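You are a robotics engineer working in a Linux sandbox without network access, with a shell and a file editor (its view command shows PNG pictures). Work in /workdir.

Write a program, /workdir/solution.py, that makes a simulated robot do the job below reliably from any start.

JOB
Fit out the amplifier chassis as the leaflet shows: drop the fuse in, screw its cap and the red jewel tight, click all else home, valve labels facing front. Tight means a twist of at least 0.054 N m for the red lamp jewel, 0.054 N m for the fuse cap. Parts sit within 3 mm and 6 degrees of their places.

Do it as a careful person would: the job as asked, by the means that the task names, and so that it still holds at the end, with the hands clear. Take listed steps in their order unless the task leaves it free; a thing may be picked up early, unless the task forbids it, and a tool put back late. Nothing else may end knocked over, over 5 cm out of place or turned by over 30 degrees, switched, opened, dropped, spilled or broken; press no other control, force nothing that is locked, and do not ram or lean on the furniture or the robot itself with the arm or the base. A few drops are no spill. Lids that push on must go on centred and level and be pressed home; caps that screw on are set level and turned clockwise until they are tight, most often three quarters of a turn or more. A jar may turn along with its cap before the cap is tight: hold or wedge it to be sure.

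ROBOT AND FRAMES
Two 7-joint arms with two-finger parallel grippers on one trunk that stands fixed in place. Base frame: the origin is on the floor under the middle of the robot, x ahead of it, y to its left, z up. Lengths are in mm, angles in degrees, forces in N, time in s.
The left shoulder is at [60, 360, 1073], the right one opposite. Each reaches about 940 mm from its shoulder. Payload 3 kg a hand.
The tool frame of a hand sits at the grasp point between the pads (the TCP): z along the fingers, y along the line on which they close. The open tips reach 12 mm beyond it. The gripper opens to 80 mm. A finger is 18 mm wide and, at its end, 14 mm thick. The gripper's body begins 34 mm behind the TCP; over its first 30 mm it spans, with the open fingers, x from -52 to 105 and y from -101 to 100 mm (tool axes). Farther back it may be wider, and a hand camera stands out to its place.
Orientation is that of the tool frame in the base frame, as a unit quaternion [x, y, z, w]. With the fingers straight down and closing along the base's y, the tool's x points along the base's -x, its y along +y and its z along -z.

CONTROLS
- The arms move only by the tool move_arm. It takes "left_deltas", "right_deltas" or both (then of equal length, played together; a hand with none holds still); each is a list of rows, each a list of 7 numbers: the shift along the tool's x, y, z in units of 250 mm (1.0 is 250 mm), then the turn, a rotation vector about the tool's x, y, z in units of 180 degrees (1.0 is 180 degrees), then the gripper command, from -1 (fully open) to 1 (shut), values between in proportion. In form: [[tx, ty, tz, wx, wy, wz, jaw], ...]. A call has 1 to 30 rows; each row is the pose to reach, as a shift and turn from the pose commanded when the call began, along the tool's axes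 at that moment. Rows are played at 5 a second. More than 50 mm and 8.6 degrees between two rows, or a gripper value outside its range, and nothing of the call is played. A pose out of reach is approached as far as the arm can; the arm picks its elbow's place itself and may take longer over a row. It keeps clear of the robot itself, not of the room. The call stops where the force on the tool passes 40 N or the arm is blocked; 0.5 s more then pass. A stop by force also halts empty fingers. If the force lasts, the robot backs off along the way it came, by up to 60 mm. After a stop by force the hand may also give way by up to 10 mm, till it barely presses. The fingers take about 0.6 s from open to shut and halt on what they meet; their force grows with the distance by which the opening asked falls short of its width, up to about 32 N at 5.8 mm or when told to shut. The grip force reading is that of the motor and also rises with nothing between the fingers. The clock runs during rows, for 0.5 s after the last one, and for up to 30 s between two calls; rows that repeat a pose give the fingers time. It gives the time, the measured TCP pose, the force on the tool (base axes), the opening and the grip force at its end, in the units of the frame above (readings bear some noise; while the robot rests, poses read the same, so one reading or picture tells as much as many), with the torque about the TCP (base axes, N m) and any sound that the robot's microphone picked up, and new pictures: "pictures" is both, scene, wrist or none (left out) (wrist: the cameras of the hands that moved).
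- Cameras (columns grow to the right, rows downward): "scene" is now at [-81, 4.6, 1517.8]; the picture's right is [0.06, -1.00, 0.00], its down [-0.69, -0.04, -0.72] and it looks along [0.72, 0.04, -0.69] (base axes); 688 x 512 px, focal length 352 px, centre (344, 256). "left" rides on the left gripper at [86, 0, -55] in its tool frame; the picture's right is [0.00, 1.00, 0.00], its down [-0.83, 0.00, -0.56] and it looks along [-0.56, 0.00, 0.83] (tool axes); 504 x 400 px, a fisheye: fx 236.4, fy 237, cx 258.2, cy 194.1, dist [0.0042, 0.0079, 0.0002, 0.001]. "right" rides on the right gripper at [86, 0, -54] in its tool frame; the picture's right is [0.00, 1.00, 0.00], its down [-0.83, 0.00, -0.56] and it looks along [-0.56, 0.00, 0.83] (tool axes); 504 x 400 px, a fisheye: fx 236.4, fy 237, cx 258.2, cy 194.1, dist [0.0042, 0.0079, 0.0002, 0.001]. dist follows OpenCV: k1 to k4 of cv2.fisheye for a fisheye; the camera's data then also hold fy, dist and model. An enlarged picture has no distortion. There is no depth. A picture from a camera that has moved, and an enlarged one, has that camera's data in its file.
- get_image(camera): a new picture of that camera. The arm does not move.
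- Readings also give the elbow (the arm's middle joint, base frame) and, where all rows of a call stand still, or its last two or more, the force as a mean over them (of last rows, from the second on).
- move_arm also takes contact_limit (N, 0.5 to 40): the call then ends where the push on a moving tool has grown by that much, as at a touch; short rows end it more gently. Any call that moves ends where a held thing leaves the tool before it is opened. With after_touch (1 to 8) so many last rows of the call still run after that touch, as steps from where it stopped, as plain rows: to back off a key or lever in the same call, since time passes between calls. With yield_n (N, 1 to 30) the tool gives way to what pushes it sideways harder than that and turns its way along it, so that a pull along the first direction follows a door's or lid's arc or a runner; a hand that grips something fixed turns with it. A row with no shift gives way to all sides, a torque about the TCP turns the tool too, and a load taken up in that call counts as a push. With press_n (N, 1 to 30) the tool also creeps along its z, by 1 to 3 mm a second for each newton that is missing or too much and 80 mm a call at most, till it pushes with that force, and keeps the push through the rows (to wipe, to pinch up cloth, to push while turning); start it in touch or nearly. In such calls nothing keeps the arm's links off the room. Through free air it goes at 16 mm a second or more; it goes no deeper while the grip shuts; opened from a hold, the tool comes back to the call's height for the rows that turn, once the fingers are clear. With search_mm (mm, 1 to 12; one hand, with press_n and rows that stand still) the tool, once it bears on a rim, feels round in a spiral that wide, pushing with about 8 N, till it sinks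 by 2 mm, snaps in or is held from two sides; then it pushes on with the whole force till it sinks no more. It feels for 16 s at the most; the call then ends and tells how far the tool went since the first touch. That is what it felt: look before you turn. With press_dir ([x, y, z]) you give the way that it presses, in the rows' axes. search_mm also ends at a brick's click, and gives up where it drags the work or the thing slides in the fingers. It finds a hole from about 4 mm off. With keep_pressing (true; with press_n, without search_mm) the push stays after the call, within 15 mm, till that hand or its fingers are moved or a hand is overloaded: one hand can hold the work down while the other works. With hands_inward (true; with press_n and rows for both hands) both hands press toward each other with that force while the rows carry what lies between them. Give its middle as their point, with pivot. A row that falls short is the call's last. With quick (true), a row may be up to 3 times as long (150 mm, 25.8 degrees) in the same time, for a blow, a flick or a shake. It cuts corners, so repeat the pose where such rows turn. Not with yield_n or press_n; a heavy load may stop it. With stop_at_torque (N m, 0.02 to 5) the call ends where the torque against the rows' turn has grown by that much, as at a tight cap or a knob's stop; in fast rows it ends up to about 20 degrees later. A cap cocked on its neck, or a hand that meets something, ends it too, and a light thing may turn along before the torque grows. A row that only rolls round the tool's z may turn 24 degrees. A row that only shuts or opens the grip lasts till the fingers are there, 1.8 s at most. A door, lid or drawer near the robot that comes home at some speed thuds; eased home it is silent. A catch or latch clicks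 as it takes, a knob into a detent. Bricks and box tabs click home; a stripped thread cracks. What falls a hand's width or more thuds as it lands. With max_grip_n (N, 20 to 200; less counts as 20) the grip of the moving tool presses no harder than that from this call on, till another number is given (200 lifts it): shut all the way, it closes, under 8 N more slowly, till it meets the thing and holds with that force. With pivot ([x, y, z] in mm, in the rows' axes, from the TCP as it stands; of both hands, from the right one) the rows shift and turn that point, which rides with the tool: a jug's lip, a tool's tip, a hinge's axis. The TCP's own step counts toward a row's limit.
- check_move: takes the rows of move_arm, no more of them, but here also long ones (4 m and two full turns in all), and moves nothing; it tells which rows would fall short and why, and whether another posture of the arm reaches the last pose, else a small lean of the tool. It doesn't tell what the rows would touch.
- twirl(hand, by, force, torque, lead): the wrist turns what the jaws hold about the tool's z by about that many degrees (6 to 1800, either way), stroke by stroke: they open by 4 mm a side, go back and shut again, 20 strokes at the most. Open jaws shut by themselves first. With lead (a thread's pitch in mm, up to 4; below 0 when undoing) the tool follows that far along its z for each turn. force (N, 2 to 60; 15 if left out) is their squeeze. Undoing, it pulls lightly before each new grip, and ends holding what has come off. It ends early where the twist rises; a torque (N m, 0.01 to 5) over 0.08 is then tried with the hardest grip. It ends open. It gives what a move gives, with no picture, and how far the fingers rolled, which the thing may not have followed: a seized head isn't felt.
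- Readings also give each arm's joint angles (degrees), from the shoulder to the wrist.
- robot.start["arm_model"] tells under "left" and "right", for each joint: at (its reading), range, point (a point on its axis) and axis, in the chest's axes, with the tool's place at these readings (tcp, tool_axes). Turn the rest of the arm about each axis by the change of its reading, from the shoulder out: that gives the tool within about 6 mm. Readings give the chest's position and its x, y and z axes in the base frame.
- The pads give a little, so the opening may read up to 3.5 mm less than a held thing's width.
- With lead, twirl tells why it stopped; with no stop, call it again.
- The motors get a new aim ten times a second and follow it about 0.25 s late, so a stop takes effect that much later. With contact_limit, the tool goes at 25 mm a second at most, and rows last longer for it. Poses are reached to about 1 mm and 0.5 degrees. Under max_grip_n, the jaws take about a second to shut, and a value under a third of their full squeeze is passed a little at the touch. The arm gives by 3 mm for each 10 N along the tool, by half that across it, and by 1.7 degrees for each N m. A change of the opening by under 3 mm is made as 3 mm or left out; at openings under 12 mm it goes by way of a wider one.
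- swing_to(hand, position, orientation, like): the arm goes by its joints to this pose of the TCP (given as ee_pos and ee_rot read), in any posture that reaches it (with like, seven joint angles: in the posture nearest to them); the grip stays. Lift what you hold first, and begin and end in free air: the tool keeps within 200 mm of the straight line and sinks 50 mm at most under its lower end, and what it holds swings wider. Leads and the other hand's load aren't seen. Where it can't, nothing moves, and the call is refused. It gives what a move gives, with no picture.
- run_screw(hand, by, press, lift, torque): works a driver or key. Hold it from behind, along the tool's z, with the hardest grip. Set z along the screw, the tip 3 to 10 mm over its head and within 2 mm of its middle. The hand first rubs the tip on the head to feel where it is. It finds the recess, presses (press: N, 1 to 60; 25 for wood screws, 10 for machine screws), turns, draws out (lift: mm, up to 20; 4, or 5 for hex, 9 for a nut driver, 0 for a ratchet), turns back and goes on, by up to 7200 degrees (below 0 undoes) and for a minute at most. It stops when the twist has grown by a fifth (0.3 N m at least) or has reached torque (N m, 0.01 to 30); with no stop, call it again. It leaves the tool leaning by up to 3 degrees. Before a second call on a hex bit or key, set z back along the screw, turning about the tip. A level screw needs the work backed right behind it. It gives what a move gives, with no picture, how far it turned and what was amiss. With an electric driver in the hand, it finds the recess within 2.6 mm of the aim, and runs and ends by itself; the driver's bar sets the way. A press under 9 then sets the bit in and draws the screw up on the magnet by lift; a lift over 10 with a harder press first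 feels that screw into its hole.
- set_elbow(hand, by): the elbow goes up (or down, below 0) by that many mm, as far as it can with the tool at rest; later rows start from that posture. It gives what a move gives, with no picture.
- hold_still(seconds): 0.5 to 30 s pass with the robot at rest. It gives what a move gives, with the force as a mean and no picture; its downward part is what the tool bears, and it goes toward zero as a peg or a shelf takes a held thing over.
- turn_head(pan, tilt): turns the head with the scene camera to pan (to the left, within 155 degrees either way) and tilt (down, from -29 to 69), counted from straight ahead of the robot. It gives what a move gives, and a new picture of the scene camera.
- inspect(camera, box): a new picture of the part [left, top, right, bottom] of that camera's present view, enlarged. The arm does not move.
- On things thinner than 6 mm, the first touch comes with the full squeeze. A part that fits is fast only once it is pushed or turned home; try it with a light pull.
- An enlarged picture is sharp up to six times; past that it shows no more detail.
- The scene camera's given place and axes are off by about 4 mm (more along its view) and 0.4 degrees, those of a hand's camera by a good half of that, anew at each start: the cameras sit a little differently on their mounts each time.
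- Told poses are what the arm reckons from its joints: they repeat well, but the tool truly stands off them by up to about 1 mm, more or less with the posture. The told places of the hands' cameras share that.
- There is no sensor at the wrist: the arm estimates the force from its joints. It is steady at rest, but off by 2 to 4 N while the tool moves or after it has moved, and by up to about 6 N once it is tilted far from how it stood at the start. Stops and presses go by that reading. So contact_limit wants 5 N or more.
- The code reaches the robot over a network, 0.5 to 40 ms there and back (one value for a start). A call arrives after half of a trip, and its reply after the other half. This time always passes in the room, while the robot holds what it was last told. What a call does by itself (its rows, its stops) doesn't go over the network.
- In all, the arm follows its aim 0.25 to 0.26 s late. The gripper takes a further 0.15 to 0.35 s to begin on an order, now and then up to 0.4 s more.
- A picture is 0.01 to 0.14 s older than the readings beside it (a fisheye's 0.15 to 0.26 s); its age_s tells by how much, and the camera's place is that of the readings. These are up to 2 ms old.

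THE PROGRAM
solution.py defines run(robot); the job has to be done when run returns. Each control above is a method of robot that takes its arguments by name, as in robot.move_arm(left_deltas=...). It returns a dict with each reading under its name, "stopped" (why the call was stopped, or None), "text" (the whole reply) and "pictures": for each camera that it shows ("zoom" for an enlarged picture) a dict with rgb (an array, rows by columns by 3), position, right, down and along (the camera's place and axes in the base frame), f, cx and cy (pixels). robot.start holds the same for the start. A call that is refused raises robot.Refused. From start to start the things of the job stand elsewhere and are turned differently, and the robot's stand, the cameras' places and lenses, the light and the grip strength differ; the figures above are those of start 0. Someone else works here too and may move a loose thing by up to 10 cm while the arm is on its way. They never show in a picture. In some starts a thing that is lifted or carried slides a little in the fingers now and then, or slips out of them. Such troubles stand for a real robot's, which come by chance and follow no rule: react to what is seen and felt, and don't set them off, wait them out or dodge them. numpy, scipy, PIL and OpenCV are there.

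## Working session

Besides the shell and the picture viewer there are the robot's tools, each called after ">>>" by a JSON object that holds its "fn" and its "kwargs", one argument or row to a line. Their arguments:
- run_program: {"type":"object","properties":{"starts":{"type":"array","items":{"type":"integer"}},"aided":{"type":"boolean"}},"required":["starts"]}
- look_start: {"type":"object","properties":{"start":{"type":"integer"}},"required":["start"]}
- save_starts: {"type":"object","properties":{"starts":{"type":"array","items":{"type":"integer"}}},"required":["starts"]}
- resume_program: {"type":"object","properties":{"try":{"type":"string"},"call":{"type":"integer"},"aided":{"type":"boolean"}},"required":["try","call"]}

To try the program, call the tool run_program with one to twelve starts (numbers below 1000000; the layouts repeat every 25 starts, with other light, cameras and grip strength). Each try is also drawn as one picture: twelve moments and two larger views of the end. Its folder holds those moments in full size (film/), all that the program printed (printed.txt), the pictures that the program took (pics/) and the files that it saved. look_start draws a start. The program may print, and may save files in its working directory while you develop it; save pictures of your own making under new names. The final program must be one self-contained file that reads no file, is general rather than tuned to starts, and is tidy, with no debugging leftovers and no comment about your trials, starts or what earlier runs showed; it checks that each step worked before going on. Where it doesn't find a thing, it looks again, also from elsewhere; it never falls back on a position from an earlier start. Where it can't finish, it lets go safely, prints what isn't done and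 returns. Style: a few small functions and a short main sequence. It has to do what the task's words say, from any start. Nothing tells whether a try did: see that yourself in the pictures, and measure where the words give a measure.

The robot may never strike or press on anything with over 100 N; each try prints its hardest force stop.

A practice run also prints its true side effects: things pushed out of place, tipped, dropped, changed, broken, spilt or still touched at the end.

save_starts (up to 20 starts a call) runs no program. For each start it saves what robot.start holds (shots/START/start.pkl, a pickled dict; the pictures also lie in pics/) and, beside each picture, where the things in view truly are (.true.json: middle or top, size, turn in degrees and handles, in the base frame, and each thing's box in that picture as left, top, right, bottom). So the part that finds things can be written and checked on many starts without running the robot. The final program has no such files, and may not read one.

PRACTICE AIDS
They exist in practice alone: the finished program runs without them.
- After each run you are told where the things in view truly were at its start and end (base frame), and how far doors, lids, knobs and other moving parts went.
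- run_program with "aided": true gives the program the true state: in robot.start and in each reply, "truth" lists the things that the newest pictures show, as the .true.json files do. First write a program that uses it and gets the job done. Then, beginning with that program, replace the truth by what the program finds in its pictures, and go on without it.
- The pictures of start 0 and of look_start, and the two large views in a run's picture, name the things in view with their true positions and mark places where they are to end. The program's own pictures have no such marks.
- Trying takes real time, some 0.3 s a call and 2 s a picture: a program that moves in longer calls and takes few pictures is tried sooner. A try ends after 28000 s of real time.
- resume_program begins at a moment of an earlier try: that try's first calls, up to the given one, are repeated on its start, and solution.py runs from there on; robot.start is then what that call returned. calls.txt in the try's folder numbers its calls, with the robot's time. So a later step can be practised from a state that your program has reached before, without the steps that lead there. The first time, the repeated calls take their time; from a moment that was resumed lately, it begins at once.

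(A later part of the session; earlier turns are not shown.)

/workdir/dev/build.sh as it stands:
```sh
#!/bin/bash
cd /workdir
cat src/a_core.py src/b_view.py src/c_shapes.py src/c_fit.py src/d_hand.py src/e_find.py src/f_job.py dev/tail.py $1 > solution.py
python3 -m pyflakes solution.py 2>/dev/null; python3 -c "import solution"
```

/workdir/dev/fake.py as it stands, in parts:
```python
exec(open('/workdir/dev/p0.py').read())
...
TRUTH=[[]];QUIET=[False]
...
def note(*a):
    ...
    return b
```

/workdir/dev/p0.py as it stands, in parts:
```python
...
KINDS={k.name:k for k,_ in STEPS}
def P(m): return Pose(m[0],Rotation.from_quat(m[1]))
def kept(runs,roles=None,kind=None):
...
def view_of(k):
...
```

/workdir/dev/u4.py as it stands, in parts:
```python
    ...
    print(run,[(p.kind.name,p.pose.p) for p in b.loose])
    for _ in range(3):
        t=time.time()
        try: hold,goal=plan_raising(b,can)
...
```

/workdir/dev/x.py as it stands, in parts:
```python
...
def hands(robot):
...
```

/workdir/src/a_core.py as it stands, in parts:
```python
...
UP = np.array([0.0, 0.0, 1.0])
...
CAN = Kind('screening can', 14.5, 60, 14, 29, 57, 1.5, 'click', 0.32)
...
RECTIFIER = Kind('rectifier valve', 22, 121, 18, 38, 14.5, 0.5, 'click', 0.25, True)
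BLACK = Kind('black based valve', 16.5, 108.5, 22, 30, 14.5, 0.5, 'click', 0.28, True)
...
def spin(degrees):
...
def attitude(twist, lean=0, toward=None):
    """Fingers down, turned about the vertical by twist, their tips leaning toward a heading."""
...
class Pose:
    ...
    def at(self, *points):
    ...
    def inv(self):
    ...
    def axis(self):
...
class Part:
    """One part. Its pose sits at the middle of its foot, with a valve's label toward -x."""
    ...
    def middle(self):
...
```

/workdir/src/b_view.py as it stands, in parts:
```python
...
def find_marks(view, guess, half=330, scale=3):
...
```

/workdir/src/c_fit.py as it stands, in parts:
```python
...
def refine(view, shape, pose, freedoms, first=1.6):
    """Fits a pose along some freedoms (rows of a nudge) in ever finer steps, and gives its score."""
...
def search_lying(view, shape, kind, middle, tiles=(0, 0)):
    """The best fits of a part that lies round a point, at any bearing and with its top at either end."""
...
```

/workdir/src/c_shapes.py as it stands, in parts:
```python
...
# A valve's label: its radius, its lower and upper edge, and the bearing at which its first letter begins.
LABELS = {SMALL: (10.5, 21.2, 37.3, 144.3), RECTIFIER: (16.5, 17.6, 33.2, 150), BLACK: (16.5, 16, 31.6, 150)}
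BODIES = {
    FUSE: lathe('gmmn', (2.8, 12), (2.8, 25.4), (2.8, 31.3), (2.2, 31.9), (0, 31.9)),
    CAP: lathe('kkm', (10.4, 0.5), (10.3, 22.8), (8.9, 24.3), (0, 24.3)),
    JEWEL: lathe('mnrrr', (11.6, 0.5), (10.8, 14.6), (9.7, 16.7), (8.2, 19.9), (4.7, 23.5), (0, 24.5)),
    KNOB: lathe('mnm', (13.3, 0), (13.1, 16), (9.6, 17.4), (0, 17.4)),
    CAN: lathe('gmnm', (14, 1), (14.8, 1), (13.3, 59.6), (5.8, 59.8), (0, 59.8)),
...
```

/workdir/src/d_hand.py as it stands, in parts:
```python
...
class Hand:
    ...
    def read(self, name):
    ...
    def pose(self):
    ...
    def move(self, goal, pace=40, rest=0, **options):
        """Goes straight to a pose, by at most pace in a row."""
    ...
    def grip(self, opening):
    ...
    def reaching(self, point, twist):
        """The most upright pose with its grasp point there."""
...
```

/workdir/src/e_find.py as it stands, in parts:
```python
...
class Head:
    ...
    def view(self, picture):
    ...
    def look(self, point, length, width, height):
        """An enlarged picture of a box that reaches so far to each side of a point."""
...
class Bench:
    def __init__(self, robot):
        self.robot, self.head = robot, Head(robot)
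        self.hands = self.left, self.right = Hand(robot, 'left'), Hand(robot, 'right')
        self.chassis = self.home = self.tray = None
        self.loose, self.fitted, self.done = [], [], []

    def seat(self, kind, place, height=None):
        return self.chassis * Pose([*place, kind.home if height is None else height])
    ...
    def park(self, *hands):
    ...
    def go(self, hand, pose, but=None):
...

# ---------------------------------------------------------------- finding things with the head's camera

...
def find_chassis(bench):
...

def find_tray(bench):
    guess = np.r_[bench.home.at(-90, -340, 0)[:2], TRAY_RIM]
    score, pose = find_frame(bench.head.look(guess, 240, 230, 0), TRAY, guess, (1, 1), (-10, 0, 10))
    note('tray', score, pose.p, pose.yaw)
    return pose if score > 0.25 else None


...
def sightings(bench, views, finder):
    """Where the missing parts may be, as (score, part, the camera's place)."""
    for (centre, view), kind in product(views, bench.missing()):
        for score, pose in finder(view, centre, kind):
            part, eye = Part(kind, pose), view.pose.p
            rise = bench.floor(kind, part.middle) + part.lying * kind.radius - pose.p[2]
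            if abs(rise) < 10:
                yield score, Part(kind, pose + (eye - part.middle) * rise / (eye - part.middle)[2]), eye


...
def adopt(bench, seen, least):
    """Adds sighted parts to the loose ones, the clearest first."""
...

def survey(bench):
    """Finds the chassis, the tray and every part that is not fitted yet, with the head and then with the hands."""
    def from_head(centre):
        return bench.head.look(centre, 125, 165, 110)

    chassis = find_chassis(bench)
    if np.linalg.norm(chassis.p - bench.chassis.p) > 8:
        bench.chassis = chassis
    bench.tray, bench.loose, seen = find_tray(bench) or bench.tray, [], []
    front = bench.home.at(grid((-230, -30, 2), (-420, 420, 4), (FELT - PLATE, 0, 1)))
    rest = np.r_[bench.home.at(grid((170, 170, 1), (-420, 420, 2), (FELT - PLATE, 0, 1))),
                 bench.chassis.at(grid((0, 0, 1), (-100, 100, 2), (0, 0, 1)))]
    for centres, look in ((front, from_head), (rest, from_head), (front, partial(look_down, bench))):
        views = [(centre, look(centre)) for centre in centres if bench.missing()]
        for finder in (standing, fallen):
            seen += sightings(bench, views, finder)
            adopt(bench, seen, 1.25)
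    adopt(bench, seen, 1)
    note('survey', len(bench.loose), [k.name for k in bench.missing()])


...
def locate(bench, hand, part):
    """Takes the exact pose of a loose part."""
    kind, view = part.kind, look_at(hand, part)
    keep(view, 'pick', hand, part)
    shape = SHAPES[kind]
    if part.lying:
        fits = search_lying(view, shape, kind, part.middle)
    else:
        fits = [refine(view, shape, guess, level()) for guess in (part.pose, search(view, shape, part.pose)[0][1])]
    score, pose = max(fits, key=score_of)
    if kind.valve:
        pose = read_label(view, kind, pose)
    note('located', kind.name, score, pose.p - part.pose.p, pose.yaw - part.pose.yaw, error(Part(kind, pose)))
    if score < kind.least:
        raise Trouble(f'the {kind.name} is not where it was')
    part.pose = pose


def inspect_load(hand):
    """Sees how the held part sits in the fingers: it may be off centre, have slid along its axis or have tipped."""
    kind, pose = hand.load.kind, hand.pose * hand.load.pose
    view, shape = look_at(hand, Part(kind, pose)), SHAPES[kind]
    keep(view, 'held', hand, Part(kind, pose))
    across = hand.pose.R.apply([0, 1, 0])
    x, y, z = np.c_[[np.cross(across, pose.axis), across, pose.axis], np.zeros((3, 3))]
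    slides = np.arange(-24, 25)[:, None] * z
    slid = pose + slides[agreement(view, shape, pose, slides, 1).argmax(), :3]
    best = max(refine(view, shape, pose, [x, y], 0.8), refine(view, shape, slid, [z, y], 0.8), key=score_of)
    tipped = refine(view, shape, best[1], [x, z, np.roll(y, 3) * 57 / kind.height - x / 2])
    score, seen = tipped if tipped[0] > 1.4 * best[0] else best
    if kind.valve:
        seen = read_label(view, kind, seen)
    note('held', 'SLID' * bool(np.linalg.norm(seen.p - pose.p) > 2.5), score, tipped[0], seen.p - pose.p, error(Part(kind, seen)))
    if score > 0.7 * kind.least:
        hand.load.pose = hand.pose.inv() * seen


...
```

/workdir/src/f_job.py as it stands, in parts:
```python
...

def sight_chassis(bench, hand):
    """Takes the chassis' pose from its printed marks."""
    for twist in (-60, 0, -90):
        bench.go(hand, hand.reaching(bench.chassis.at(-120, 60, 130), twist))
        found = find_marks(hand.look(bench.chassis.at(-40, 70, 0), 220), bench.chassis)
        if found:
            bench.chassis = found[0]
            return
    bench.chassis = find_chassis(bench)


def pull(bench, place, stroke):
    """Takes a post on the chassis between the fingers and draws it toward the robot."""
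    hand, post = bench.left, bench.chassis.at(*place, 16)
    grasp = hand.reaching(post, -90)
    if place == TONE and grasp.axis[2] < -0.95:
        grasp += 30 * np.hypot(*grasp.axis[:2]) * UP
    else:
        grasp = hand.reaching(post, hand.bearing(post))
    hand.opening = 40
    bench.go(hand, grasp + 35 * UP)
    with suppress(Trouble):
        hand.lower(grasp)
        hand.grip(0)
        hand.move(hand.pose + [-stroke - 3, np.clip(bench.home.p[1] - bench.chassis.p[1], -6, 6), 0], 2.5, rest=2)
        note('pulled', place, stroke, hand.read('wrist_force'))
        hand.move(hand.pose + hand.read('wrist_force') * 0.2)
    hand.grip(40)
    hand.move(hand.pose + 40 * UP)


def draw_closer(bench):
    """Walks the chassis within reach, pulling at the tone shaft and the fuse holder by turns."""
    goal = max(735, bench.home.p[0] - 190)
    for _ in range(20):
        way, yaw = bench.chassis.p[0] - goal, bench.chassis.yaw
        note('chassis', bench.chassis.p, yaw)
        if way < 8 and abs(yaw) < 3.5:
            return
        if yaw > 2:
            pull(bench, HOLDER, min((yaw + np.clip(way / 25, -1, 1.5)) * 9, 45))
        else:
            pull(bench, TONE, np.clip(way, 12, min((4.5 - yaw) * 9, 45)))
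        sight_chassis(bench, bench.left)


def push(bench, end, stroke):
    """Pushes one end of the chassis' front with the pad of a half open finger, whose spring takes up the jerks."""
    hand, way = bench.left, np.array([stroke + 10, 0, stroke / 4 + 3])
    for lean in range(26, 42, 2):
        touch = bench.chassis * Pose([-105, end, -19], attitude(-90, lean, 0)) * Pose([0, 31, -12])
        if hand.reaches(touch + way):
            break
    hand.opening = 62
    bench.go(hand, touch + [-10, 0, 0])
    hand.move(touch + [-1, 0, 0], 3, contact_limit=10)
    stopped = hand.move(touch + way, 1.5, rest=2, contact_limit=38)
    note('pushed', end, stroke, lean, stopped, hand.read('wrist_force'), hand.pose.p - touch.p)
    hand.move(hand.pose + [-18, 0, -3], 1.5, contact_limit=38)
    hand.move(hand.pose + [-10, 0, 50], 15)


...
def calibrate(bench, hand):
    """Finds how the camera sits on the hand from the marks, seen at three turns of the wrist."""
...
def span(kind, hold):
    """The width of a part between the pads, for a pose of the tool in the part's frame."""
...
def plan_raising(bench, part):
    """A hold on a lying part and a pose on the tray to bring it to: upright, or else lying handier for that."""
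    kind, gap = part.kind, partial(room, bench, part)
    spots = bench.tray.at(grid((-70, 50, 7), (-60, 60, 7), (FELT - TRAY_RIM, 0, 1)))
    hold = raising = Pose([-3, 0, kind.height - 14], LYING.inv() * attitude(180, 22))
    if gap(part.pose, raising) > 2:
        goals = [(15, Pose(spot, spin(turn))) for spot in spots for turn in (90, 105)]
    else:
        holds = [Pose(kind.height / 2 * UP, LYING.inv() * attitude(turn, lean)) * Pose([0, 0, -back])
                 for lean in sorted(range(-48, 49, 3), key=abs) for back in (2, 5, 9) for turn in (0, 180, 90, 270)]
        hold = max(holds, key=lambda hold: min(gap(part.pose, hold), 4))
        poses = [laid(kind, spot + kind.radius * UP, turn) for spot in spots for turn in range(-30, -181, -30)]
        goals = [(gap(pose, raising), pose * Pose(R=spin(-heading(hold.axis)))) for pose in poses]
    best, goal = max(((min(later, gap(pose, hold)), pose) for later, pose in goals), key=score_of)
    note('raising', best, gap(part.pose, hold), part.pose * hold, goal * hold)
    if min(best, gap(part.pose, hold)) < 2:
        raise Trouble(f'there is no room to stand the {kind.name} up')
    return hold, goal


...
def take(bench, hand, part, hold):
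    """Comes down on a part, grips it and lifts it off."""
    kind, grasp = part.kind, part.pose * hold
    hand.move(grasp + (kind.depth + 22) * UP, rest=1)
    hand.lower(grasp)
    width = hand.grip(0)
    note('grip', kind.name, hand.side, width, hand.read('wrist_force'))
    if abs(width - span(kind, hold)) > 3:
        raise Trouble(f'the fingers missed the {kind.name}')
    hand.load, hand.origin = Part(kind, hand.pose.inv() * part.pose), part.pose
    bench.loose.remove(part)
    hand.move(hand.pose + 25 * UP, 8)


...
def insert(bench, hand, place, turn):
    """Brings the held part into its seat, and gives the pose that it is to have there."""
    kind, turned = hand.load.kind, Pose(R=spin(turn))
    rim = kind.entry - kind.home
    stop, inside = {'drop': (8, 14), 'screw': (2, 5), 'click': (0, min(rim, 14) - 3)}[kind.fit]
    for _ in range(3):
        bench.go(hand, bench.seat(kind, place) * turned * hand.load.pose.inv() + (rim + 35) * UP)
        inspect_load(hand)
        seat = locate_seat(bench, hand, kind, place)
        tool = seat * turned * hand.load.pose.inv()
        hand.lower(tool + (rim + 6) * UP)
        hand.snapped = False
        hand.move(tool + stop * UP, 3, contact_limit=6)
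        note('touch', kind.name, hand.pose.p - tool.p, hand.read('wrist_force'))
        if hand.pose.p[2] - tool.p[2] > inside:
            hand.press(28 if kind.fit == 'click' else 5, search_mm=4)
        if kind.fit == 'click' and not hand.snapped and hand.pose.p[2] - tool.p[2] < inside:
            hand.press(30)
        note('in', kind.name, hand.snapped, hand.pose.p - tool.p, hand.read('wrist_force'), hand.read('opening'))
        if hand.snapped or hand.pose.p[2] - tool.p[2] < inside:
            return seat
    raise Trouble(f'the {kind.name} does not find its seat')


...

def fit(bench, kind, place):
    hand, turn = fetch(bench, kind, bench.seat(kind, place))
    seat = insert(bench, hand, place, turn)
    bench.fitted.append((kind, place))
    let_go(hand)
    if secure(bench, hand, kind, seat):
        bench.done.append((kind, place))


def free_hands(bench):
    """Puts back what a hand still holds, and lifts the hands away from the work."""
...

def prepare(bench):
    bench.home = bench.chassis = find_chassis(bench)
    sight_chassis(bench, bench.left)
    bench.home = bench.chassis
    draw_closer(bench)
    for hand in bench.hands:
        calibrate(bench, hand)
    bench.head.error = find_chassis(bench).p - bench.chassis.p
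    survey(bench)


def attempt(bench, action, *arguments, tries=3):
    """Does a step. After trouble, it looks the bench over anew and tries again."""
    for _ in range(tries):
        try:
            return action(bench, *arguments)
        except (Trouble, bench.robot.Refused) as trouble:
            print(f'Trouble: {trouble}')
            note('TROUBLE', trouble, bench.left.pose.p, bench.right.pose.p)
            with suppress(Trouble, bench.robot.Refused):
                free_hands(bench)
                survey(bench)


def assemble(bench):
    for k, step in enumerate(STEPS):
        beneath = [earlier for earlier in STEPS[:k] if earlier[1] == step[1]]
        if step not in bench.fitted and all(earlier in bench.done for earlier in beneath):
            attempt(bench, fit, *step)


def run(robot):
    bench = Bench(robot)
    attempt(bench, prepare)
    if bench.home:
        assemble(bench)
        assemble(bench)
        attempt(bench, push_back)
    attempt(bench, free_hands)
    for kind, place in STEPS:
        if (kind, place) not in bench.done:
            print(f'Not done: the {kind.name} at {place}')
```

```bash
cd /workdir; grep -H 'TROUBLE\|thud\|left the tool' runs/0[12]*/notes.txt runs/03[789]*/notes.txt 2>/dev/null | grep -v '039_start\(12\|37\|31\)' | cut -c1-200; cat runs/01*/printed.txt | grep -i 'trouble\|moved' | head; grep -B12 -A16 'left the tool' runs/037*/notes.txt | cut -c1-200 | head -60
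```

```text
runs/010_start16/notes.txt:#23    > move_arm stopped in row 6 (left hand): the held thing left the tool; the commanded pose is now the measured one
runs/010_start16/notes.txt:#23 pull [-38.76 0 0] stopped in row 6 (left hand): the held thing left the tool; the commanded pose is now the measured one [-29.32 0.4 -0.51] [0.3 -0.3 0.2] [0]
runs/010_start16/notes.txt:#33    > move_arm stopped in row 6 (left hand): the held thing left the tool; the commanded pose is now the measured one
runs/010_start16/notes.txt:#33 pull [-39.76 0.11 0] stopped in row 6 (left hand): the held thing left the tool; the commanded pose is now the measured one [-32 0.43 -0.06] [0.7 0.6 0.6] [0]
runs/010_start16/notes.txt:#43    > move_arm stopped in row 6 (left hand): the held thing left the tool; the commanded pose is now the measured one
runs/010_start16/notes.txt:#43 pull [-46.52 0.1 0] stopped in row 6 (left hand): the held thing left the tool; the commanded pose is now the measured one [-29.01 0.26 -0.2] [-0.3 0.2 -1.1] [0]
runs/010_start16/notes.txt:#53    > move_arm stopped in row 5 (left hand): the held thing left the tool; the commanded pose is now the measured one
runs/010_start16/notes.txt:#53 pull [-42.29 0.21 0] stopped in row 5 (left hand): the held thing left the tool; the commanded pose is now the measured one [-16.51 0.77 8.42] [-1.7 -1.5 -1] [0]
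runs/010_start16/notes.txt:#63    > move_arm stopped in row 6 (left hand): the held thing left the tool; the commanded pose is now the measured one
runs/010_start16/notes.txt:#63 pull [-40.93 0.57 0] stopped in row 6 (left hand): the held thing left the tool; the commanded pose is now the measured one [-28.8 0.37 0.3] [-0.3 -0.7 -1] [0]
runs/010_start16/notes.txt:#73    > move_arm stopped in row 6 (left hand): the held thing left the tool; the commanded pose is now the measured one
runs/010_start16/notes.txt:#73 pull [-45.63 0.43 0] stopped in row 6 (left hand): the held thing left the tool; the commanded pose is now the measured one [-31.58 0.35 -1.16] [-0.8 -0.1 -0.4] [0]
runs/010_start16/notes.txt:#83    > move_arm stopped in row 6 (left hand): the held thing left the tool; the commanded pose is now the measured one
runs/010_start16/notes.txt:#83 pull [-40.04 1.87 0] stopped in row 6 (left hand): the held thing left the tool; the commanded pose is now the measured one [-30.36 1.43 0] [1.4 -0.2 -0.7] [0]
runs/010_start16/notes.txt:#93    > move_arm stopped in row 6 (left hand): the held thing left the tool; the commanded pose is now the measured one
runs/010_start16/notes.txt:#93 pull [-48.12 0.9 0] stopped in row 6 (left hand): the held thing left the tool; the commanded pose is now the measured one [-28.37 0.63 -0.94] [-0.2 0.5 -1.5] [0]
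runs/012_start16/notes.txt:#19    > move_arm stopped in row 3 (left hand): the held thing left the tool; the commanded pose is now the measured one
runs/012_start16/notes.txt:#19 pull 14.60 stopped in row 3 (left hand): the held thing left the tool; the commanded pose is now the measured one [-8 0.2 5.7] [-2 -0.9 1.4] [0]
runs/012_start16/notes.txt:#29    > move_arm stopped in row 3 (left hand): the held thing left the tool; the commanded pose is now the measured one
runs/012_start16/notes.txt:#29 pull 14.64 stopped in row 3 (left hand): the held thing left the tool; the commanded pose is now the measured one [-5.9 -0.6 6.6] [-6.3 1.3 2.4] [0]
runs/012_start16/notes.txt:#40    > move_arm stopped in row 3 (left hand): the held thing left the tool; the commanded pose is now the measured one
runs/012_start16/notes.txt:#40 pull 14.58 stopped in row 3 (left hand): the held thing left the tool; the commanded pose is now the measured one [-7.4 -1 7] [-3.3 0.9 1] [0]
runs/012_start16/notes.txt:#51    > move_arm stopped in row 3 (left hand): the held thing left the tool; the commanded pose is now the measured one
runs/012_start16/notes.txt:#51 pull 14.73 stopped in row 3 (left hand): the held thing left the tool; the commanded pose is now the measured one [-3.6 -0.7 6.7] [-2 0.3 2.2] [0]
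runs/012_start16/notes.txt:#62    > move_arm stopped in row 3 (left hand): the held thing left the tool; the commanded pose is now the measured one
runs/012_start16/notes.txt:#62 pull 14.60 stopped in row 3 (left hand): the held thing left the tool; the commanded pose is now the measured one [-5.6 -0.1 6.6] [-1.6 0.3 2.3] [0]
runs/012_start16/notes.txt:#73    > move_arm stopped in row 3 (left hand): the held thing left the tool; the commanded pose is now the measured one
runs/012_start16/notes.txt:#73 pull 14.59 stopped in row 3 (left hand): the held thing left the tool; the commanded pose is now the measured one [-5.7 -0.4 7.1] [-1.4 -0.9 0.2] [0]
runs/012_start16/notes.txt:#82    > move_arm stops so far: 1, the hardest at 40 N | stopped in row 4 (left hand): the held thing left the tool; the commanded pose is now the measured one
runs/012_start16/notes.txt:#82 pull 14.86 stopped in row 4 (left hand): the held thing left the tool; the commanded pose is now the measured one [-17.4 0.2 8.2] [0.7 -0.3 -0.3] [0]
runs/012_start16/notes.txt:#104    > move_arm stops so far: 1, the hardest at 40 N | stopped in row 3 (left hand): the held thing left the tool; the commanded pose is now the measured one
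runs/012_start16/notes.txt:#104 pull 24.27 stopped in row 3 (left hand): the held thing left the tool; the commanded pose is now the measured one [-7.3 -1.2 7.7] [-1.9 -0.9 -0.4] [0]
runs/012_start16/notes.txt:#115    > move_arm stops so far: 1, the hardest at 40 N | stopped in row 3 (left hand): the held thing left the tool; the commanded pose is now the measured one
runs/012_start16/notes.txt:#115 pull 24.22 stopped in row 3 (left hand): the held thing left the tool; the commanded pose is now the measured one [-5.5 -0.5 7.5] [-0.4 -0.1 -2.6] [0]
runs/012_start16/notes.txt:#126    > move_arm stops so far: 1, the hardest at 40 N | stopped in row 3 (left hand): the held thing left the tool; the commanded pose is now the measured one
runs/012_start16/notes.txt:#126 pull 24.23 stopped in row 3 (left hand): the held thing left the tool; the commanded pose is now the measured one [-11.3 0 7.2] [0.2 0.3 1.9] [0]
runs/012_start16/notes.txt:#137    > move_arm stops so far: 1, the hardest at 40 N | stopped in row 3 (left hand): the held thing left the tool; the commanded pose is now the measured one
runs/012_start16/notes.txt:#137 pull 24.13 stopped in row 3 (left hand): the held thing left the tool; the commanded pose is now the measured one [-11.3 -1.2 6.9] [-0.3 -0.1 0] [0]
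runs/012_start16/notes.txt:#148    > move_arm stops so far: 1, the hardest at 40 N | stopped in row 3 (left hand): the held thing left the tool; the commanded pose is now the measured one
runs/012_start16/notes.txt:#148 pull 23.99 stopped in row 3 (left hand): the held thing left the tool; the commanded pose is now the measured one [-10.7 -0.8 6.7] [1.7 0 0.1] [0]
runs/012_start16/notes.txt:#159    > move_arm stops so far: 1, the hardest at 40 N | stopped in row 4 (left hand): the held thing left the tool; the commanded pose is now the measured one
runs/012_start16/notes.txt:#159 pull 24.20 stopped in row 4 (left hand): the held thing left the tool; the commanded pose is now the measured one [-11.3 -0.6 8.3] [-0.4 1.5 2.2] [0]
runs/020_start17/notes.txt:#42    > move_arm stopped in row 10 (left hand): the held thing left the tool
runs/020_start17/notes.txt:#67    > move_arm stopped in row 10 (left hand): the held thing left the tool
runs/020_start17/notes.txt:#94    > move_arm stopped in row 10 (left hand): the held thing left the tool
runs/020_start17/notes.txt:#123    > move_arm stopped in row 9 (left hand): the held thing left the tool
runs/020_start17/notes.txt:#150    > move_arm stopped in row 10 (left hand): the held thing left the tool
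runs/020_start17/notes.txt:#234 TROUBLE red lamp jewel MOVED red lamp jewel [ 724.   -177.    757.75] {'name': 'red lamp jewel', 'centre': [722.0, -147.0, 758.0], 'size': [23.0, 23.0, 24.0], 'yaw': -9
runs/020_start2/notes.txt:#62    > move_arm stopped in row 11 (left hand): the held thing left the tool
runs/021_start1/notes.txt:#598 TROUBLE screening can stopped in row 10 (left hand): the force on the tool passed its limit at 40 N (the readings are from after the stop); the commanded pose is now the
runs/021_start16/notes.txt:#42    > move_arm stopped in row 10 (left hand): the held thing left the tool
runs/022_start0/notes.txt:#39    > move_arm stopped in row 11 (left hand): the held thing left the tool
runs/022_start0/notes.txt:#67    > move_arm stopped in row 10 (left hand): the held thing left the tool
runs/022_start0/notes.txt:#96    > move_arm stopped in row 9 (left hand): the held thing left the tool
runs/022_start0/notes.txt:#125    > move_arm stopped in row 9 (left hand): the held thing left the tool
runs/022_start0/notes.txt:#778 TROUBLE stopped in row 1 (left hand): the force on the tool passed its limit at 40 N (the readings are from after the stop); the commanded pose is now the measured one [
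runs/022_start0/notes.txt:#808 TROUBLE stopped in row 3 (left hand): the force on the tool passed its limit at 50 N (the readings are from after the stop); the commanded pose is now the measured one [
runs/022_start0/notes.txt:#835 TROUBLE stopped in row 2 (left hand): the force on the tool passed its limit at 40 N (the readings are from after the stop); the commanded pose is now the measured one [
runs/022_start16/notes.txt:#37    > move_arm stopped in row 11 (left hand): the held thing left the tool
runs/022_start16/notes.txt:#68    > move_arm stopped in row 10 (left hand): the held thing left the tool
runs/022_start16/notes.txt:#110    > move_arm stopped in row 10 (left hand): the held thing left the tool
runs/022_start16/notes.txt:#868 TROUBLE the chassis is not to be seen [450.4 600.1 1080.1] [450 -399.6 1079.7]
runs/022_start16/notes.txt:#923 TROUBLE stopped in row 1 (left hand): the force on the tool passed its limit at 95 N (the readings are from after the stop); the commanded pose is now the measured one 
runs/022_start16/notes.txt:#957 TROUBLE stopped in row 1 (left hand): the force on the tool passed its limit at 55 N (the readings are from after the stop); the commanded pose is now the measured one 
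runs/022_start18/notes.txt:#42    > move_arm stopped in row 9 (left hand): the held thing left the tool
runs/022_start18/notes.txt:#53    > move_arm stopped in row 9 (left hand): the held thing left the tool
runs/022_start18/notes.txt:#80    > move_arm stopped in row 10 (left hand): the held thing left the tool
runs/022_start18/notes.txt:#141    > move_arm stopped in row 9 (left hand): the held thing left the tool
runs/022_start18/notes.txt:#742 TROUBLE stopped in row 1 (left hand): the force on the tool passed its limit at 43 N (the readings are from after the stop); the commanded pose is now the measured one 
runs/022_start18/notes.txt:#770 TROUBLE stopped in row 3 (left hand): the force on the tool passed its limit at 42 N (the readings are from after the stop); the commanded pose is now the measured one 
runs/022_start18/notes.txt:#799 TROUBLE stopped in row 2 (left hand): the force on the tool passed its limit at 40 N (the readings are from after the stop); the commanded pose is now the measured one 
runs/022_start3/notes.txt:#40    > move_arm stopped in row 11 (left hand): the held thing left the tool
runs/022_start3/notes.txt:#68    > move_arm stopped in row 9 (left hand): the held thing left the tool
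runs/022_start3/notes.txt:#728 TROUBLE the chassis is not to be seen [449.8 600.2 1080] [449.8 -400 1079.7]
runs/022_start3/notes.txt:#760 TROUBLE the chassis is not to be seen [450.1 600 1079.9] [449.4 -399.7 1079.8]
runs/022_start3/notes.txt:#792 TROUBLE the chassis is not to be seen [450.1 600 1079.9] [449.4 -399.7 1079.8]
runs/022_start5/notes.txt:#95    > move_arm stopped in row 11 (left hand): the held thing left the tool
runs/022_start5/notes.txt:#125    > move_arm stopped in row 11 (left hand): the held thing left the tool
runs/022_start5/notes.txt:#827 TROUBLE stopped in row 1 (left hand): the force on the tool passed its limit at 40 N (the readings are from after the stop); the commanded pose is now the measured one [
runs/022_start5/notes.txt:#859 TROUBLE stopped in row 6 (left hand): the force on the tool passed its limit at 40 N (the readings are from after the stop); the commanded pose is now the measured one [
runs/022_start9/notes.txt:#126 TROUBLE the cartridge fuse is not where it was [450.1 600.2 1080] [627.3 -252.8 827.4]
runs/022_start9/notes.txt:#149 TROUBLE the cartridge fuse is not where it was [450.1 599.9 1080] [628.1 -252.2 827.6]
runs/022_start9/notes.txt:#173 TROUBLE the cartridge fuse is not where it was [450.1 599.9 1080] [627.4 -252.5 827.7]
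runs/022_start9/notes.txt:#293 TROUBLE the amplifier knob is not where it was [661.3 -165.9 814.1] [449.5 -400.4 1079.6]
runs/022_start9/notes.txt:#796 TROUBLE stopped in row 2 (left hand): the force on the tool passed its limit at 40 N (the readings are from after the stop); the commanded pose is now the measured one [
runs/022_start9/notes.txt:#829 TROUBLE stopped in row 2 (left hand): the force on the tool passed its limit at 76 N (the readings are from after the stop); the commanded pose is now the measured one [
runs/022_start9/notes.txt:#873 TROUBLE stopped in row 3 (left hand): the force on the tool passed its limit at 40 N (the readings are from after the stop); the commanded pose is now the measured one [
runs/037_start10/notes.txt:#616    > move_arm stopped in row 3 (left hand): the held thing left the tool
runs/037_start10/notes.txt:#616 TROUBLE stopped in row 3 (left hand): the held thing left the tool; the commanded pose is now the measured one [726.6 614.4 929.9] [449.6 -400.2 1080.3]
runs/037_start2/notes.txt:#581 TROUBLE the blue smoothing capacitor is not where it was [450.1 600.2 1080.1] [803.9 -140 859.8]
runs/039_start0/notes.txt:#39    > move_arm stopped in row 21 (left hand): the held thing left the tool
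runs/039_start0/notes.txt:#244 TROUBLE the red lamp jewel is not where it was [656.1 -119.9 820.1] [449.3 -399.4 1079.8]
runs/039_start6/notes.txt:#512 TROUBLE the screening can is not where it was [450.5 600.4 1079.9] [609.4 -92.4 889.8]
runs/037_start10/notes.txt-#576 plan black based valve 9.60 left 0 -48 -48
runs/037_start10/notes.txt-#581 located black based valve 0.33 [-3.1 -3.4 0] 3.50 (err [0.1 0.8 0.2] 0 1.29)
runs/037_start10/notes.txt-#587 grip black based valve left 0 -48 [30.2] [-2.1 0.7 0.1]
runs/037_start10/notes.txt-#593 held  0.43 0.43 [-0.3 -0.3 0.6] (err [-0.4 0.5 0.9] 1 -0.08)
runs/037_start10/notes.txt-#594 seat 0.45 [1 -1 0]
runs/037_start10/notes.txt-#597 touch black based valve [0.4 0.2 10.3] [-0.7 0.5 1.1]
runs/037_start10/notes.txt-#598    > move_arm heard: snap
runs/037_start10/notes.txt-#598 in black based valve True [1.4 -1.1 -0.1] [-9.4 0.8 30.2] [30.2]
runs/037_start10/notes.txt-#601 proud black based valve 0.45 [0.7 0.7 2.4] (err [-0.2 1.1 2.6] 1 0.47)
runs/037_start10/notes.txt-#601 plan black based valve 0.00 left 0 0 0
runs/037_start10/notes.txt-#608 located black based valve 0.45 [-2.2 -3.6 0] 0.75 (err [-0 0.8 0.2] 0 -0.25)
runs/037_start10/notes.txt-#614 grip black based valve left 0 0 [30.4] [-1.9 0.2 0.9]
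runs/037_start10/notes.txt:#616    > move_arm stopped in row 3 (left hand): the held thing left the tool
runs/037_start10/notes.txt:#616 TROUBLE stopped in row 3 (left hand): the held thing left the tool; the commanded pose is now the measured one [726.6 614.4 929.9] [449.6 -400.2 1080.3]
runs/037_start10/notes.txt-#626 scene chassis 0.59 [740.4 223.6 795.5] 2.80 [693.7 225.7 795.5]
runs/037_start10/notes.txt-#627 tray 0.49 [700.7 -126.8 752] -0.60
runs/037_start10/notes.txt-#635    found black based valve 1.52 [728.7 619.4 748] 1.82 False (err [2.7 4.4 0.2] 0 -16.18)
runs/037_start10/notes.txt-#635 survey 1 ()
runs/037_start10/notes.txt-#635 plan black based valve 0.00 left 0 0 0
runs/037_start10/notes.txt-#640 located black based valve 0.35 [-2.4 -3.8 0] 16.25 (err [0.2 0.7 0.2] 0 0.07)
runs/037_start10/notes.txt-#646 grip black based valve left 0 0 [30.4] [-0.2 -0.6 0]
runs/037_start10/notes.txt-#652 held  0.53 0.58 [-0.4 0.4 0.4] (err [0.3 0.2 0.5] 0 0.19)
runs/037_start10/notes.txt-#653 seat 0.51 [1 -0.8 0]
runs/037_start10/notes.txt-#658 touch black based valve [0.4 0.1 10.2] [-1.7 0.7 1.5]
runs/037_start10/notes.txt-#659    > move_arm heard: snap
runs/037_start10/notes.txt-#659 in black based valve True [1.6 -0.3 -0.6] [-11 1.3 29.6] [30.4]
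runs/037_start10/notes.txt-#662 proud black based valve 0.53 [0 -0.8 2.2] (err [-1.2 -0.4 2.4] 1 0.47)
runs/037_start10/notes.txt-#668 back [-77.7 2.7 0] 3.19
runs/037_start10/notes.txt-#674 pushed 197 26 26 False [-21.2 4.9 2.8] [28 1.1 8.2]
runs/037_start10/notes.txt-#681 back [-63.9 3.3 0] -0.72
```

```bash
cd /workdir; for k in 'small valve' 'black based' 'rectifier' 'screening' 'amplifier' 'red lamp' 'fuse cap' 'cartridge' 'blue'; do echo "$k: $(grep -h "found $k" runs/037*/notes.txt runs/039*/notes.txt | grep -v None | grep -v True | sed 's/.*found [a-z ]*//; s/ .*//' | sort -n | head -12 | tr '\n' ' ')"; done; grep -H 'found.*None' runs/037*/notes.txt runs/039*/notes.txt | grep -v cartridge | cut -c1-150;  grep -H ' false ' runs/037*/notes.txt | awk '{print}' | cut -c1-120 | sort -k6 | head -40; grep -h 'located' runs/037*/notes.txt runs/039*/notes.txt | sed 's/#[0-9]* located //; s/ \[.*//' | awk '{k=$1" "$2; z[k]=z[k]" "$NF} END{for(k in z) print k":"z[k]}' | while IFS=: read k v; do echo "$k: $(echo $v | tr ' ' '\n' | sort -n | head -8 | tr '\n' ' ')"; done;  grep -h ' seat ' runs/037*/notes.txt runs/039*/notes.txt | awk '{print $3}' | sort -n | head -12 | tr '\n' ' '
```

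```text
small valve: 1.71 1.82 1.83 1.84 1.84 1.85 1.85 1.85 1.86 1.87 1.87 1.89 
black based: 1.51 1.52 1.54 1.54 1.55 1.55 1.56 1.56 1.56 1.56 1.57 1.57 
rectifier: 1.50 1.58 1.58 1.59 1.59 1.60 1.61 1.61 1.69 1.69 1.69 1.70 
screening: 1.25 1.26 1.27 1.76 1.80 1.80 1.80 1.83 1.84 1.84 1.85 1.86 
amplifier: 1.30 1.33 1.39 1.40 1.42 1.42 1.44 1.46 1.46 1.50 1.50 1.50 
red lamp: 1.36 1.37 1.39 1.40 1.42 1.45 1.45 1.45 1.45 1.47 1.48 1.49 
fuse cap: 1.30 1.33 1.40 1.41 1.48 1.55 1.61 1.61 1.62 1.62 1.63 1.64 
cartridge: 1.87 1.88 1.92 
blue: 1.55 1.57 1.58 1.58 1.61 1.62 1.65 1.66 1.67 1.67 1.67 1.67 
runs/039_start12/notes.txt:#713    found screening can 1.15 [844.7 -274.3 754.5] 7.13 True None
runs/039_start12/notes.txt:#898    found screening can 1.20 [844.9 -274.3 754.5] 2.39 True None
runs/039_start31/notes.txt:#432    found small valve 1.58 [765.6 -7.5 748] -15.24 False None
runs/039_start31/notes.txt:#445    found small valve 1.64 [760.2 -7.5 748] -15.24 False None
runs/039_start31/notes.txt:#458    found small valve 1.57 [765.9 -7.7 748] -16.19 False None
runs/039_start31/notes.txt:#686    found small valve 1.61 [765.3 -7.5 748] -14.29 False None
runs/039_start31/notes.txt:#699    found small valve 1.60 [761.7 -7.5 748] -15.24 False None
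runs/039_start31/notes.txt:#712    found small valve 1.62 [761.1 -7.5 748] -15.24 False None
runs/037_start7/notes.txt:#123    false black based valve 0.80 [677.6 -12 748]
runs/037_start8/notes.txt:#123    false black based valve 0.86 [691.4 -54.2 748]
runs/037_start1/notes.txt:#104    false black based valve 0.86 [725.1 -4.7 748]
runs/037_start1/notes.txt:#104    false black based valve 0.88 [646.7 -3.3 748]
runs/037_start8/notes.txt:#123    false black based valve 0.93 [611.7 -48.5 748]
runs/037_start1/notes.txt:#104    false black based valve 0.96 [705.2 -4.4 748]
runs/037_start8/notes.txt:#123    false black based valve 1.09 [673.6 -52.9 748]
runs/037_start8/notes.txt:#123    false black based valve 1.12 [644.4 -50.6 748]
runs/037_start1/notes.txt:#104    false black based valve 1.19 [659.9 -3.5 748]
runs/037_start8/notes.txt:#123    false small valve 0.96 [599.1 -53.8 748]
runs/037_start7/notes.txt:#123    false small valve 0.83 [599.7 -13.7 748]
runs/037_start13/notes.txt:#123    false small valve 0.81 [602.2 -58.8 748]
runs/037_start4/notes.txt:#150    false small valve 1.02 [607.6 -43.3 748]
runs/037_start8/notes.txt:#123    false small valve 1.34 [615.6 -45.8 748]
runs/037_start8/notes.txt:#123    false screening can 0.96 [616.5 -50.3 740]
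runs/037_start8/notes.txt:#123    false screening can 0.96 [616.8 -50.3 740]
runs/037_start13/notes.txt:#123    false small valve 0.97 [617.4 -55 748]
runs/037_start11/notes.txt:#106    false small valve 0.96 [618.3 -59.7 748]
runs/037_start7/notes.txt:#123    false small valve 1.12 [623.1 -0.3 748]
runs/037_start8/notes.txt:#123    false rectifier valve 0.89 [638.8 -50.8 748]
runs/037_start10/notes.txt:#107    false small valve 0.85 [640.8 -19.6 748]
runs/037_start13/notes.txt:#123    false rectifier valve 0.84 [641 -47.9 748]
runs/037_start10/notes.txt:#107    false small valve 1.07 [641.2 -1 748]
runs/037_start1/notes.txt:#104    false small valve 1.48 [643.8 -4.3 748]
runs/037_start1/notes.txt:#104    false small valve 1.48 [643.9 -4.3 748]
runs/037_start10/notes.txt:#107    false small valve 0.96 [661.3 -19.8 748]
runs/037_start4/notes.txt:#150    false small valve 0.87 [661.4 -47.2 748]
runs/037_start4/notes.txt:#150    false small valve 0.84 [661.5 -44.2 748]
runs/037_start8/notes.txt:#123    false small valve 0.88 [665.9 -46.3 748]
runs/037_start11/notes.txt:#106    false small valve 0.95 [666.2 -65.8 748]
runs/037_start13/notes.txt:#123    false small valve 0.85 [667.3 -47 748]
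runs/037_start8/notes.txt:#123    false rectifier valve 0.94 [671.9 -49.2 748]
runs/037_start1/notes.txt:#104    false rectifier valve 0.96 [676.1 -5 748]
runs/037_start8/notes.txt:#123    false screening can 0.93 [694.4 -52 740]
runs/037_start8/notes.txt:#123    false small valve 1.00 [694.6 -100.1 746]
runs/037_start13/notes.txt:#123    false small valve 1.26 [696.6 -101.4 746]
runs/037_start8/notes.txt:#123    false small valve 0.86 [698.6 -49.8 748]
runs/037_start4/notes.txt:#150    false small valve 0.84 [713.2 -44.8 748]
runs/037_start1/notes.txt:#104    false screening can 0.84 [713.7 -5.8 740]
runs/037_start1/notes.txt:#104    false small valve 0.97 [715.8 -48.2 746]
small valve: 0.40 0.40 0.41 0.43 0.44 0.46 0.49 0.49 
rectifier valve: 0.32 0.34 0.34 0.34 0.36 0.36 0.36 0.36 
red lamp: 0.02 0.36 0.36 0.37 0.38 0.39 0.39 0.39 
black based: 0.32 0.33 0.33 0.34 0.34 0.34 0.34 0.35 
screening can: 0.16 0.17 0.25 0.27 0.32 0.35 0.39 0.40 
amplifier knob: 0.48 0.53 0.55 0.55 0.56 0.58 0.60 0.61 
fuse cap: 0.64 0.64 0.67 0.68 0.68 0.69 0.69 0.70 
blue smoothing: 0.02 0.03 0.63 0.66 0.67 0.67 0.68 0.68 
cartridge fuse: 0.48 0.48 0.49 0.49 0.49 0.50 0.50 0.50 
the 0.30 0.31 0.31 0.31 0.32 0.32 0.32 0.32 0.32 0.32 0.33 
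```

```bash
cd /workdir; export OMP_NUM_THREADS=1; cat > dev/u11.py <<'E'
exec(open('/workdir/dev/fake.py').read())
for run in sorted(glob.glob('runs/038_start*')+glob.glob('runs/039_start*')):
    for k in kept([run],['lying','pick']):
        g=Part(KINDS[k['kind']],P(k['guess']))
        if not g.lying or not k['truth']: continue
        c=[t for t in k['truth'] if t['name']==CAN.name and t['tilt']>45]
        if not c: continue
        t=c[0];v=view_of(k)
        ax=spin(t['yaw']).apply([1,0,0]); d=v.pose.axis; look=np.dot(d[:2],ax[:2])/np.hypot(*d[:2])
        if abs(look)<.8: continue
        fits=list(search_lying(v,BODIES[CAN],CAN,g.middle))
        r=max([s for s,p in fits if p.axis@ax>0]); w=max([s for s,p in fits if p.axis@ax<0])
        print(run,k['n'],t['centre'],t['yaw'],'sees top' if look<0 else 'sees foot','right %.2f flipped %.2f'%(r,w))
E
python3 dev/u11.py
```

```text
runs/038_start12 132 [562.0, -222.0, 755.0] -82.0 sees top right 0.45 flipped 0.33
runs/038_start12 136 [562.0, -222.0, 755.0] -82.0 sees top right 0.44 flipped 0.33
runs/038_start12 146 [562.0, -222.0, 755.0] -82.0 sees foot right 0.44 flipped 0.26
runs/038_start12 149 [562.0, -222.0, 755.0] -82.0 sees foot right 0.42 flipped 0.25
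runs/038_start31 141 [905.0, -119.0, 755.0] 98.0 sees foot right 0.44 flipped 0.26
runs/038_start31 143 [905.0, -119.0, 755.0] 98.0 sees foot right 0.44 flipped 0.27
runs/038_start37 131 [562.0, -222.0, 755.0] -82.0 sees top right 0.45 flipped 0.34
runs/038_start37 135 [562.0, -222.0, 755.0] -82.0 sees top right 0.44 flipped 0.35
runs/038_start37 145 [562.0, -222.0, 755.0] -82.0 sees foot right 0.43 flipped 0.26
runs/038_start37 149 [562.0, -222.0, 755.0] -82.0 sees foot right 0.43 flipped 0.23
runs/038_start6 128 [905.0, -119.0, 755.0] 98.0 sees foot right 0.42 flipped 0.27
runs/038_start6 131 [905.0, -119.0, 755.0] 98.0 sees foot right 0.42 flipped 0.26
runs/039_start12 495 [562.0, -222.0, 755.0] -82.0 sees top right 0.44 flipped 0.33
runs/039_start12 836 [554.0, -178.0, 755.0] -172.0 sees top right 0.12 flipped 0.16
runs/039_start12 906 [554.0, -178.0, 755.0] -172.0 sees top right 0.12 flipped 0.17
runs/039_start37 493 [562.0, -222.0, 755.0] -82.0 sees top right 0.44 flipped 0.33
runs/039_start6 484 [905.0, -119.0, 755.0] 98.0 sees foot right 0.45 flipped 0.32
```

```bash
cd /workdir; export OMP_NUM_THREADS=1; mkdir -p old/src_v5; cp src/*.py old/src_v5/; python3 - <<'E'
def edit(name,*pairs):
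    s=open(f'src/{name}.py').read()
    for a,b in pairs:
        if isinstance(a,tuple): a=s[s.index(a[0]):s.index(a[1])]
        assert s.count(a)==1,(name,a)
        s=s.replace(a,b)
    open(f'src/{name}.py','w').write(s)
edit('c_shapes',("SMALL: (10.5, 21.2, 37.3, 144.3), RECTIFIER: (16.5, 17.6, 33.2, 150), BLACK: (16.5, 16, 31.6, 150)}",
 "SMALL: (10.8, 21.2, 37.3, 145.9), RECTIFIER: (16.5, 17.6, 33.2, 149.4), BLACK: (16.5, 16, 31.6, 150.4)}"))
edit('e_find',
 ("    best = max(refine(view, shape, pose, [x, y], 0.8), refine(view, shape, slid, [z, y], 0.8), key=score_of)\n",
  "    best = max((refine(view, shape, guess, [z, y], 0.8) for guess in (pose, slid)), key=score_of)\n"),
 ("        fits = search_lying(view, shape, kind, part.middle)\n",
  "        # A top mirrors what it lies on and shows less clearly than an open foot.\n"
  "        fits = [(score * (1.2 if pose.axis @ view.pose.axis < 0 else 1), pose)\n"
  "                for score, pose in search_lying(view, shape, kind, part.middle)]\n"),
 ("            if abs(rise) < 10:\n","            if abs(rise) < 10 and not (kind.valve and part.middle[1] < bench.chassis.p[1]):\n"),
 ('''    """Where the missing parts may be, as (score, part, the camera's place)."""''',
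  '''    """Where the missing parts may be, as (score, part, the camera's place). Valves are kept on the left."""'''),
 (('def survey(bench):','    front = bench.home.at('),'''def survey(bench):
    """Finds the chassis, the tray and every part that is not fitted yet, with the head and then with the hands."""
    def from_head(centre):
        return bench.head.look(centre, 125, 165, 110)

    locate_chassis(bench)
    bench.park(bench.left)
    bench.tray, bench.loose, seen = find_tray(bench) or bench.tray, [], []
'''),
 ("    adopt(bench, seen, 1)\n","    adopt(bench, seen, 1)\n    bench.surveyed = True\n"),
 ("        self.loose, self.fitted, self.done = [], [], []\n","        self.loose, self.fitted, self.done = [], [], []\n        self.surveyed = False\n"),
 ("def find_tray(bench):",'''def sight_chassis(bench):
    """Takes the chassis' pose from its printed marks."""
    hand = bench.left
    for twist in (-60, 0, -90):
        bench.go(hand, hand.reaching(bench.chassis.at(-120, 60, 130), twist))
        found = find_marks(hand.look(bench.chassis.at(-40, 70, 0), 220), bench.chassis)
        if found:
            bench.chassis = found[0]
            return
    bench.chassis = find_chassis(bench)


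def locate_chassis(bench):
    """Finds the chassis with the head and then with the hand, which also tells how far off the head's camera is."""
    bench.chassis = rough = find_chassis(bench)
    sight_chassis(bench)
    bench.head.error += rough.p - bench.chassis.p


def find_tray(bench):'''),
 ("finding things with the head's camera","finding things"))
edit('f_job',
 (('def sight_chassis(bench, hand):','def pull('),''),
 ("        sight_chassis(bench, bench.left)\n\n\ndef push(","        sight_chassis(bench)\n\n\ndef push("),
 ("        sight_chassis(bench, bench.left)\n        note('back'","        sight_chassis(bench)\n        note('back'"),
 ("    stopped = hand.move(touch + way, 1.5, rest=2, contact_limit=38)\n    note('pushed', end, stroke, lean, stopped,","    hand.move(touch + way, 1.5, rest=2, contact_limit=38)\n    note('pushed', end, stroke, lean,"),
 ('''LYING.inv() * attitude(turn, lean)) * Pose([0, 0, -back])
                 for lean in sorted(range(-48, 49, 3), key=abs) for back in (2, 5, 9) for turn in (0, 180, 90, 270)]''',
  '''LYING.inv() * attitude(turn, lean)) * Pose(-back * UP)
                 for lean in sorted(range(-48, 49, 3), key=abs) for turn, back in ((0, 4), (180, 4), (90, 9), (270, 9))]'''),
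 ('''    width = hand.grip(0)
    note('grip', kind.name, hand.side, width, hand.read('wrist_force'))
    if abs(width - span(kind, hold)) > 3:
''','''    width = hand.grip(0)
    note('grip', kind.name, hand.side, width, hand.read('wrist_force'))
    if abs(width - span(kind, hold)) > 3:
        hand.grip(span(kind, hold) + 14)
'''),
 ('''    for _ in range(3):
        bench.go(hand, bench.seat(kind, place) * turned''','''    for slack in (2.5, 2.5, inside) if kind.fit == 'click' else (inside,) * 3:
        bench.go(hand, bench.seat(kind, place) * turned'''),
 ("        if hand.snapped or hand.pose.p[2] - tool.p[2] < inside:\n            return seat","        if hand.snapped or hand.pose.p[2] - tool.p[2] < slack:\n            return seat"),
 ("def fit(bench, kind, place):\n","def fit(bench, kind, place):\n    if not bench.surveyed:\n        survey(bench)\n"),
 (('def prepare(bench):','def assemble('),'''def prepare(bench):
    locate_chassis(bench)
    bench.home = bench.home or bench.chassis
    draw_closer(bench)
    for hand in bench.hands:
        calibrate(bench, hand)


def attempt(bench, action, *arguments):
    """Does a step and tells whether it went through. After trouble, it frees the hands and tries again."""
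    for _ in range(3):
        try:
            action(bench, *arguments)
            return True
        except (Trouble, bench.robot.Refused) as trouble:
            print(f'Trouble: {trouble}')
            note('TROUBLE', trouble, bench.left.pose.p, bench.right.pose.p)
            bench.surveyed = False
            with suppress(Trouble, bench.robot.Refused):
                free_hands(bench)
    return False


'''),
 ('''    attempt(bench, prepare)
    if bench.home:
        assemble(bench)
        assemble(bench)
        attempt(bench, push_back)
''','''    if attempt(bench, prepare):
        assemble(bench)
        assemble(bench)
    if bench.home and not attempt(bench, push_back):
        print('Not done: the chassis is not back in its place')
'''))
E
dev/build.sh; python3 dev/u4.py; grep -n 'sight_chassis' src/*.py; python3 -m pyflakes --version
```

```text
runs/038_start31 [('black based valve', array([733.2, 626.1, 748. ])), ('rectifier valve', array([731.9, 501.3, 748. ])), ('blue smoothing capacitor', array([ 762.9, -153.7,  746. ])), ('black based valve', array([732.6, 563.6, 748. ])), ('blue smoothing capacitor', array([763.3, -74.3, 746. ])), ('screening can', array([ 909.2, -148.7,  754.5]))]
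raising 12.29 9.91 [899.4 -119.8 761.5][8 141 -180] [639 -73.6 769.5][-60 180 0]
   1.0789430141448975 roll 125.63973161293097 -131.31928094265618 goal [639.  -73.6 760.5] [-0.9 -0.5  0. ] 60 tool z [ 0.6  0.1 -0.8] [ 0. -0. -1.] tool x [0.8 0.1 0.6] [-0.5  0.9 -0. ]
raising 15 15 [625.1 -81.6 763.5][30 158 0] [618.9 -96.6 792][90 112 -180]
   0.16733646392822266 roll -40.69664075320577 -142.2892949300808 goal [618.9 -93.6 776. ] [0. 0. 1.] 29 tool z [ 0.3  0.2 -0.9] [ 0.   0.9 -0.4] tool x [-0.8 -0.5 -0.4] [0.  0.4 0.9]
runs/038_start12 [('blue smoothing capacitor', array([ 768.7, -169.1,  746. ])), ('blue smoothing capacitor', array([766.6, -88.7, 746. ])), ('black based valve', array([739.4, 634.6, 748. ])), ('rectifier valve', array([730.9, 508.5, 748. ])), ('black based valve', array([735.7, 571.2, 748. ])), ('screening can', array([ 557.8, -192.3,  754.5]))]
raising 11.86 9.59 [562 -222 763.5][8 180 0] [639.8 -91.6 769.5][-60 180 0]
   1.131998062133789 roll -52.3709455928072 -129.83922993202953 goal [639.8 -91.6 760.5] [-0.9 -0.5  0. ] 60 tool z [ 0.  0. -1.] [ 0.  0. -1.] tool x [-1.  -0.1 -0. ] [-0.5  0.9  0. ]
raising 15 15 [625.9 -99.6 763.5][30 158 0] [619.8 -95.2 792][90 112 -180]
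   0.16167449951171875 roll -38.95591013138838 -142.41974196437837 goal [619.8 -92.2 776. ] [0. 0. 1.] 29 tool z [ 0.3  0.2 -0.9] [ 0.   0.9 -0.4] tool x [-0.8 -0.5 -0.4] [0.  0.4 0.9]
src/e_find.py:85:def sight_chassis(bench):
src/e_find.py:100:    sight_chassis(bench)
src/f_job.py:37:        sight_chassis(bench)
src/f_job.py:59:        sight_chassis(bench)
python3.13: No module named pyflakes
```

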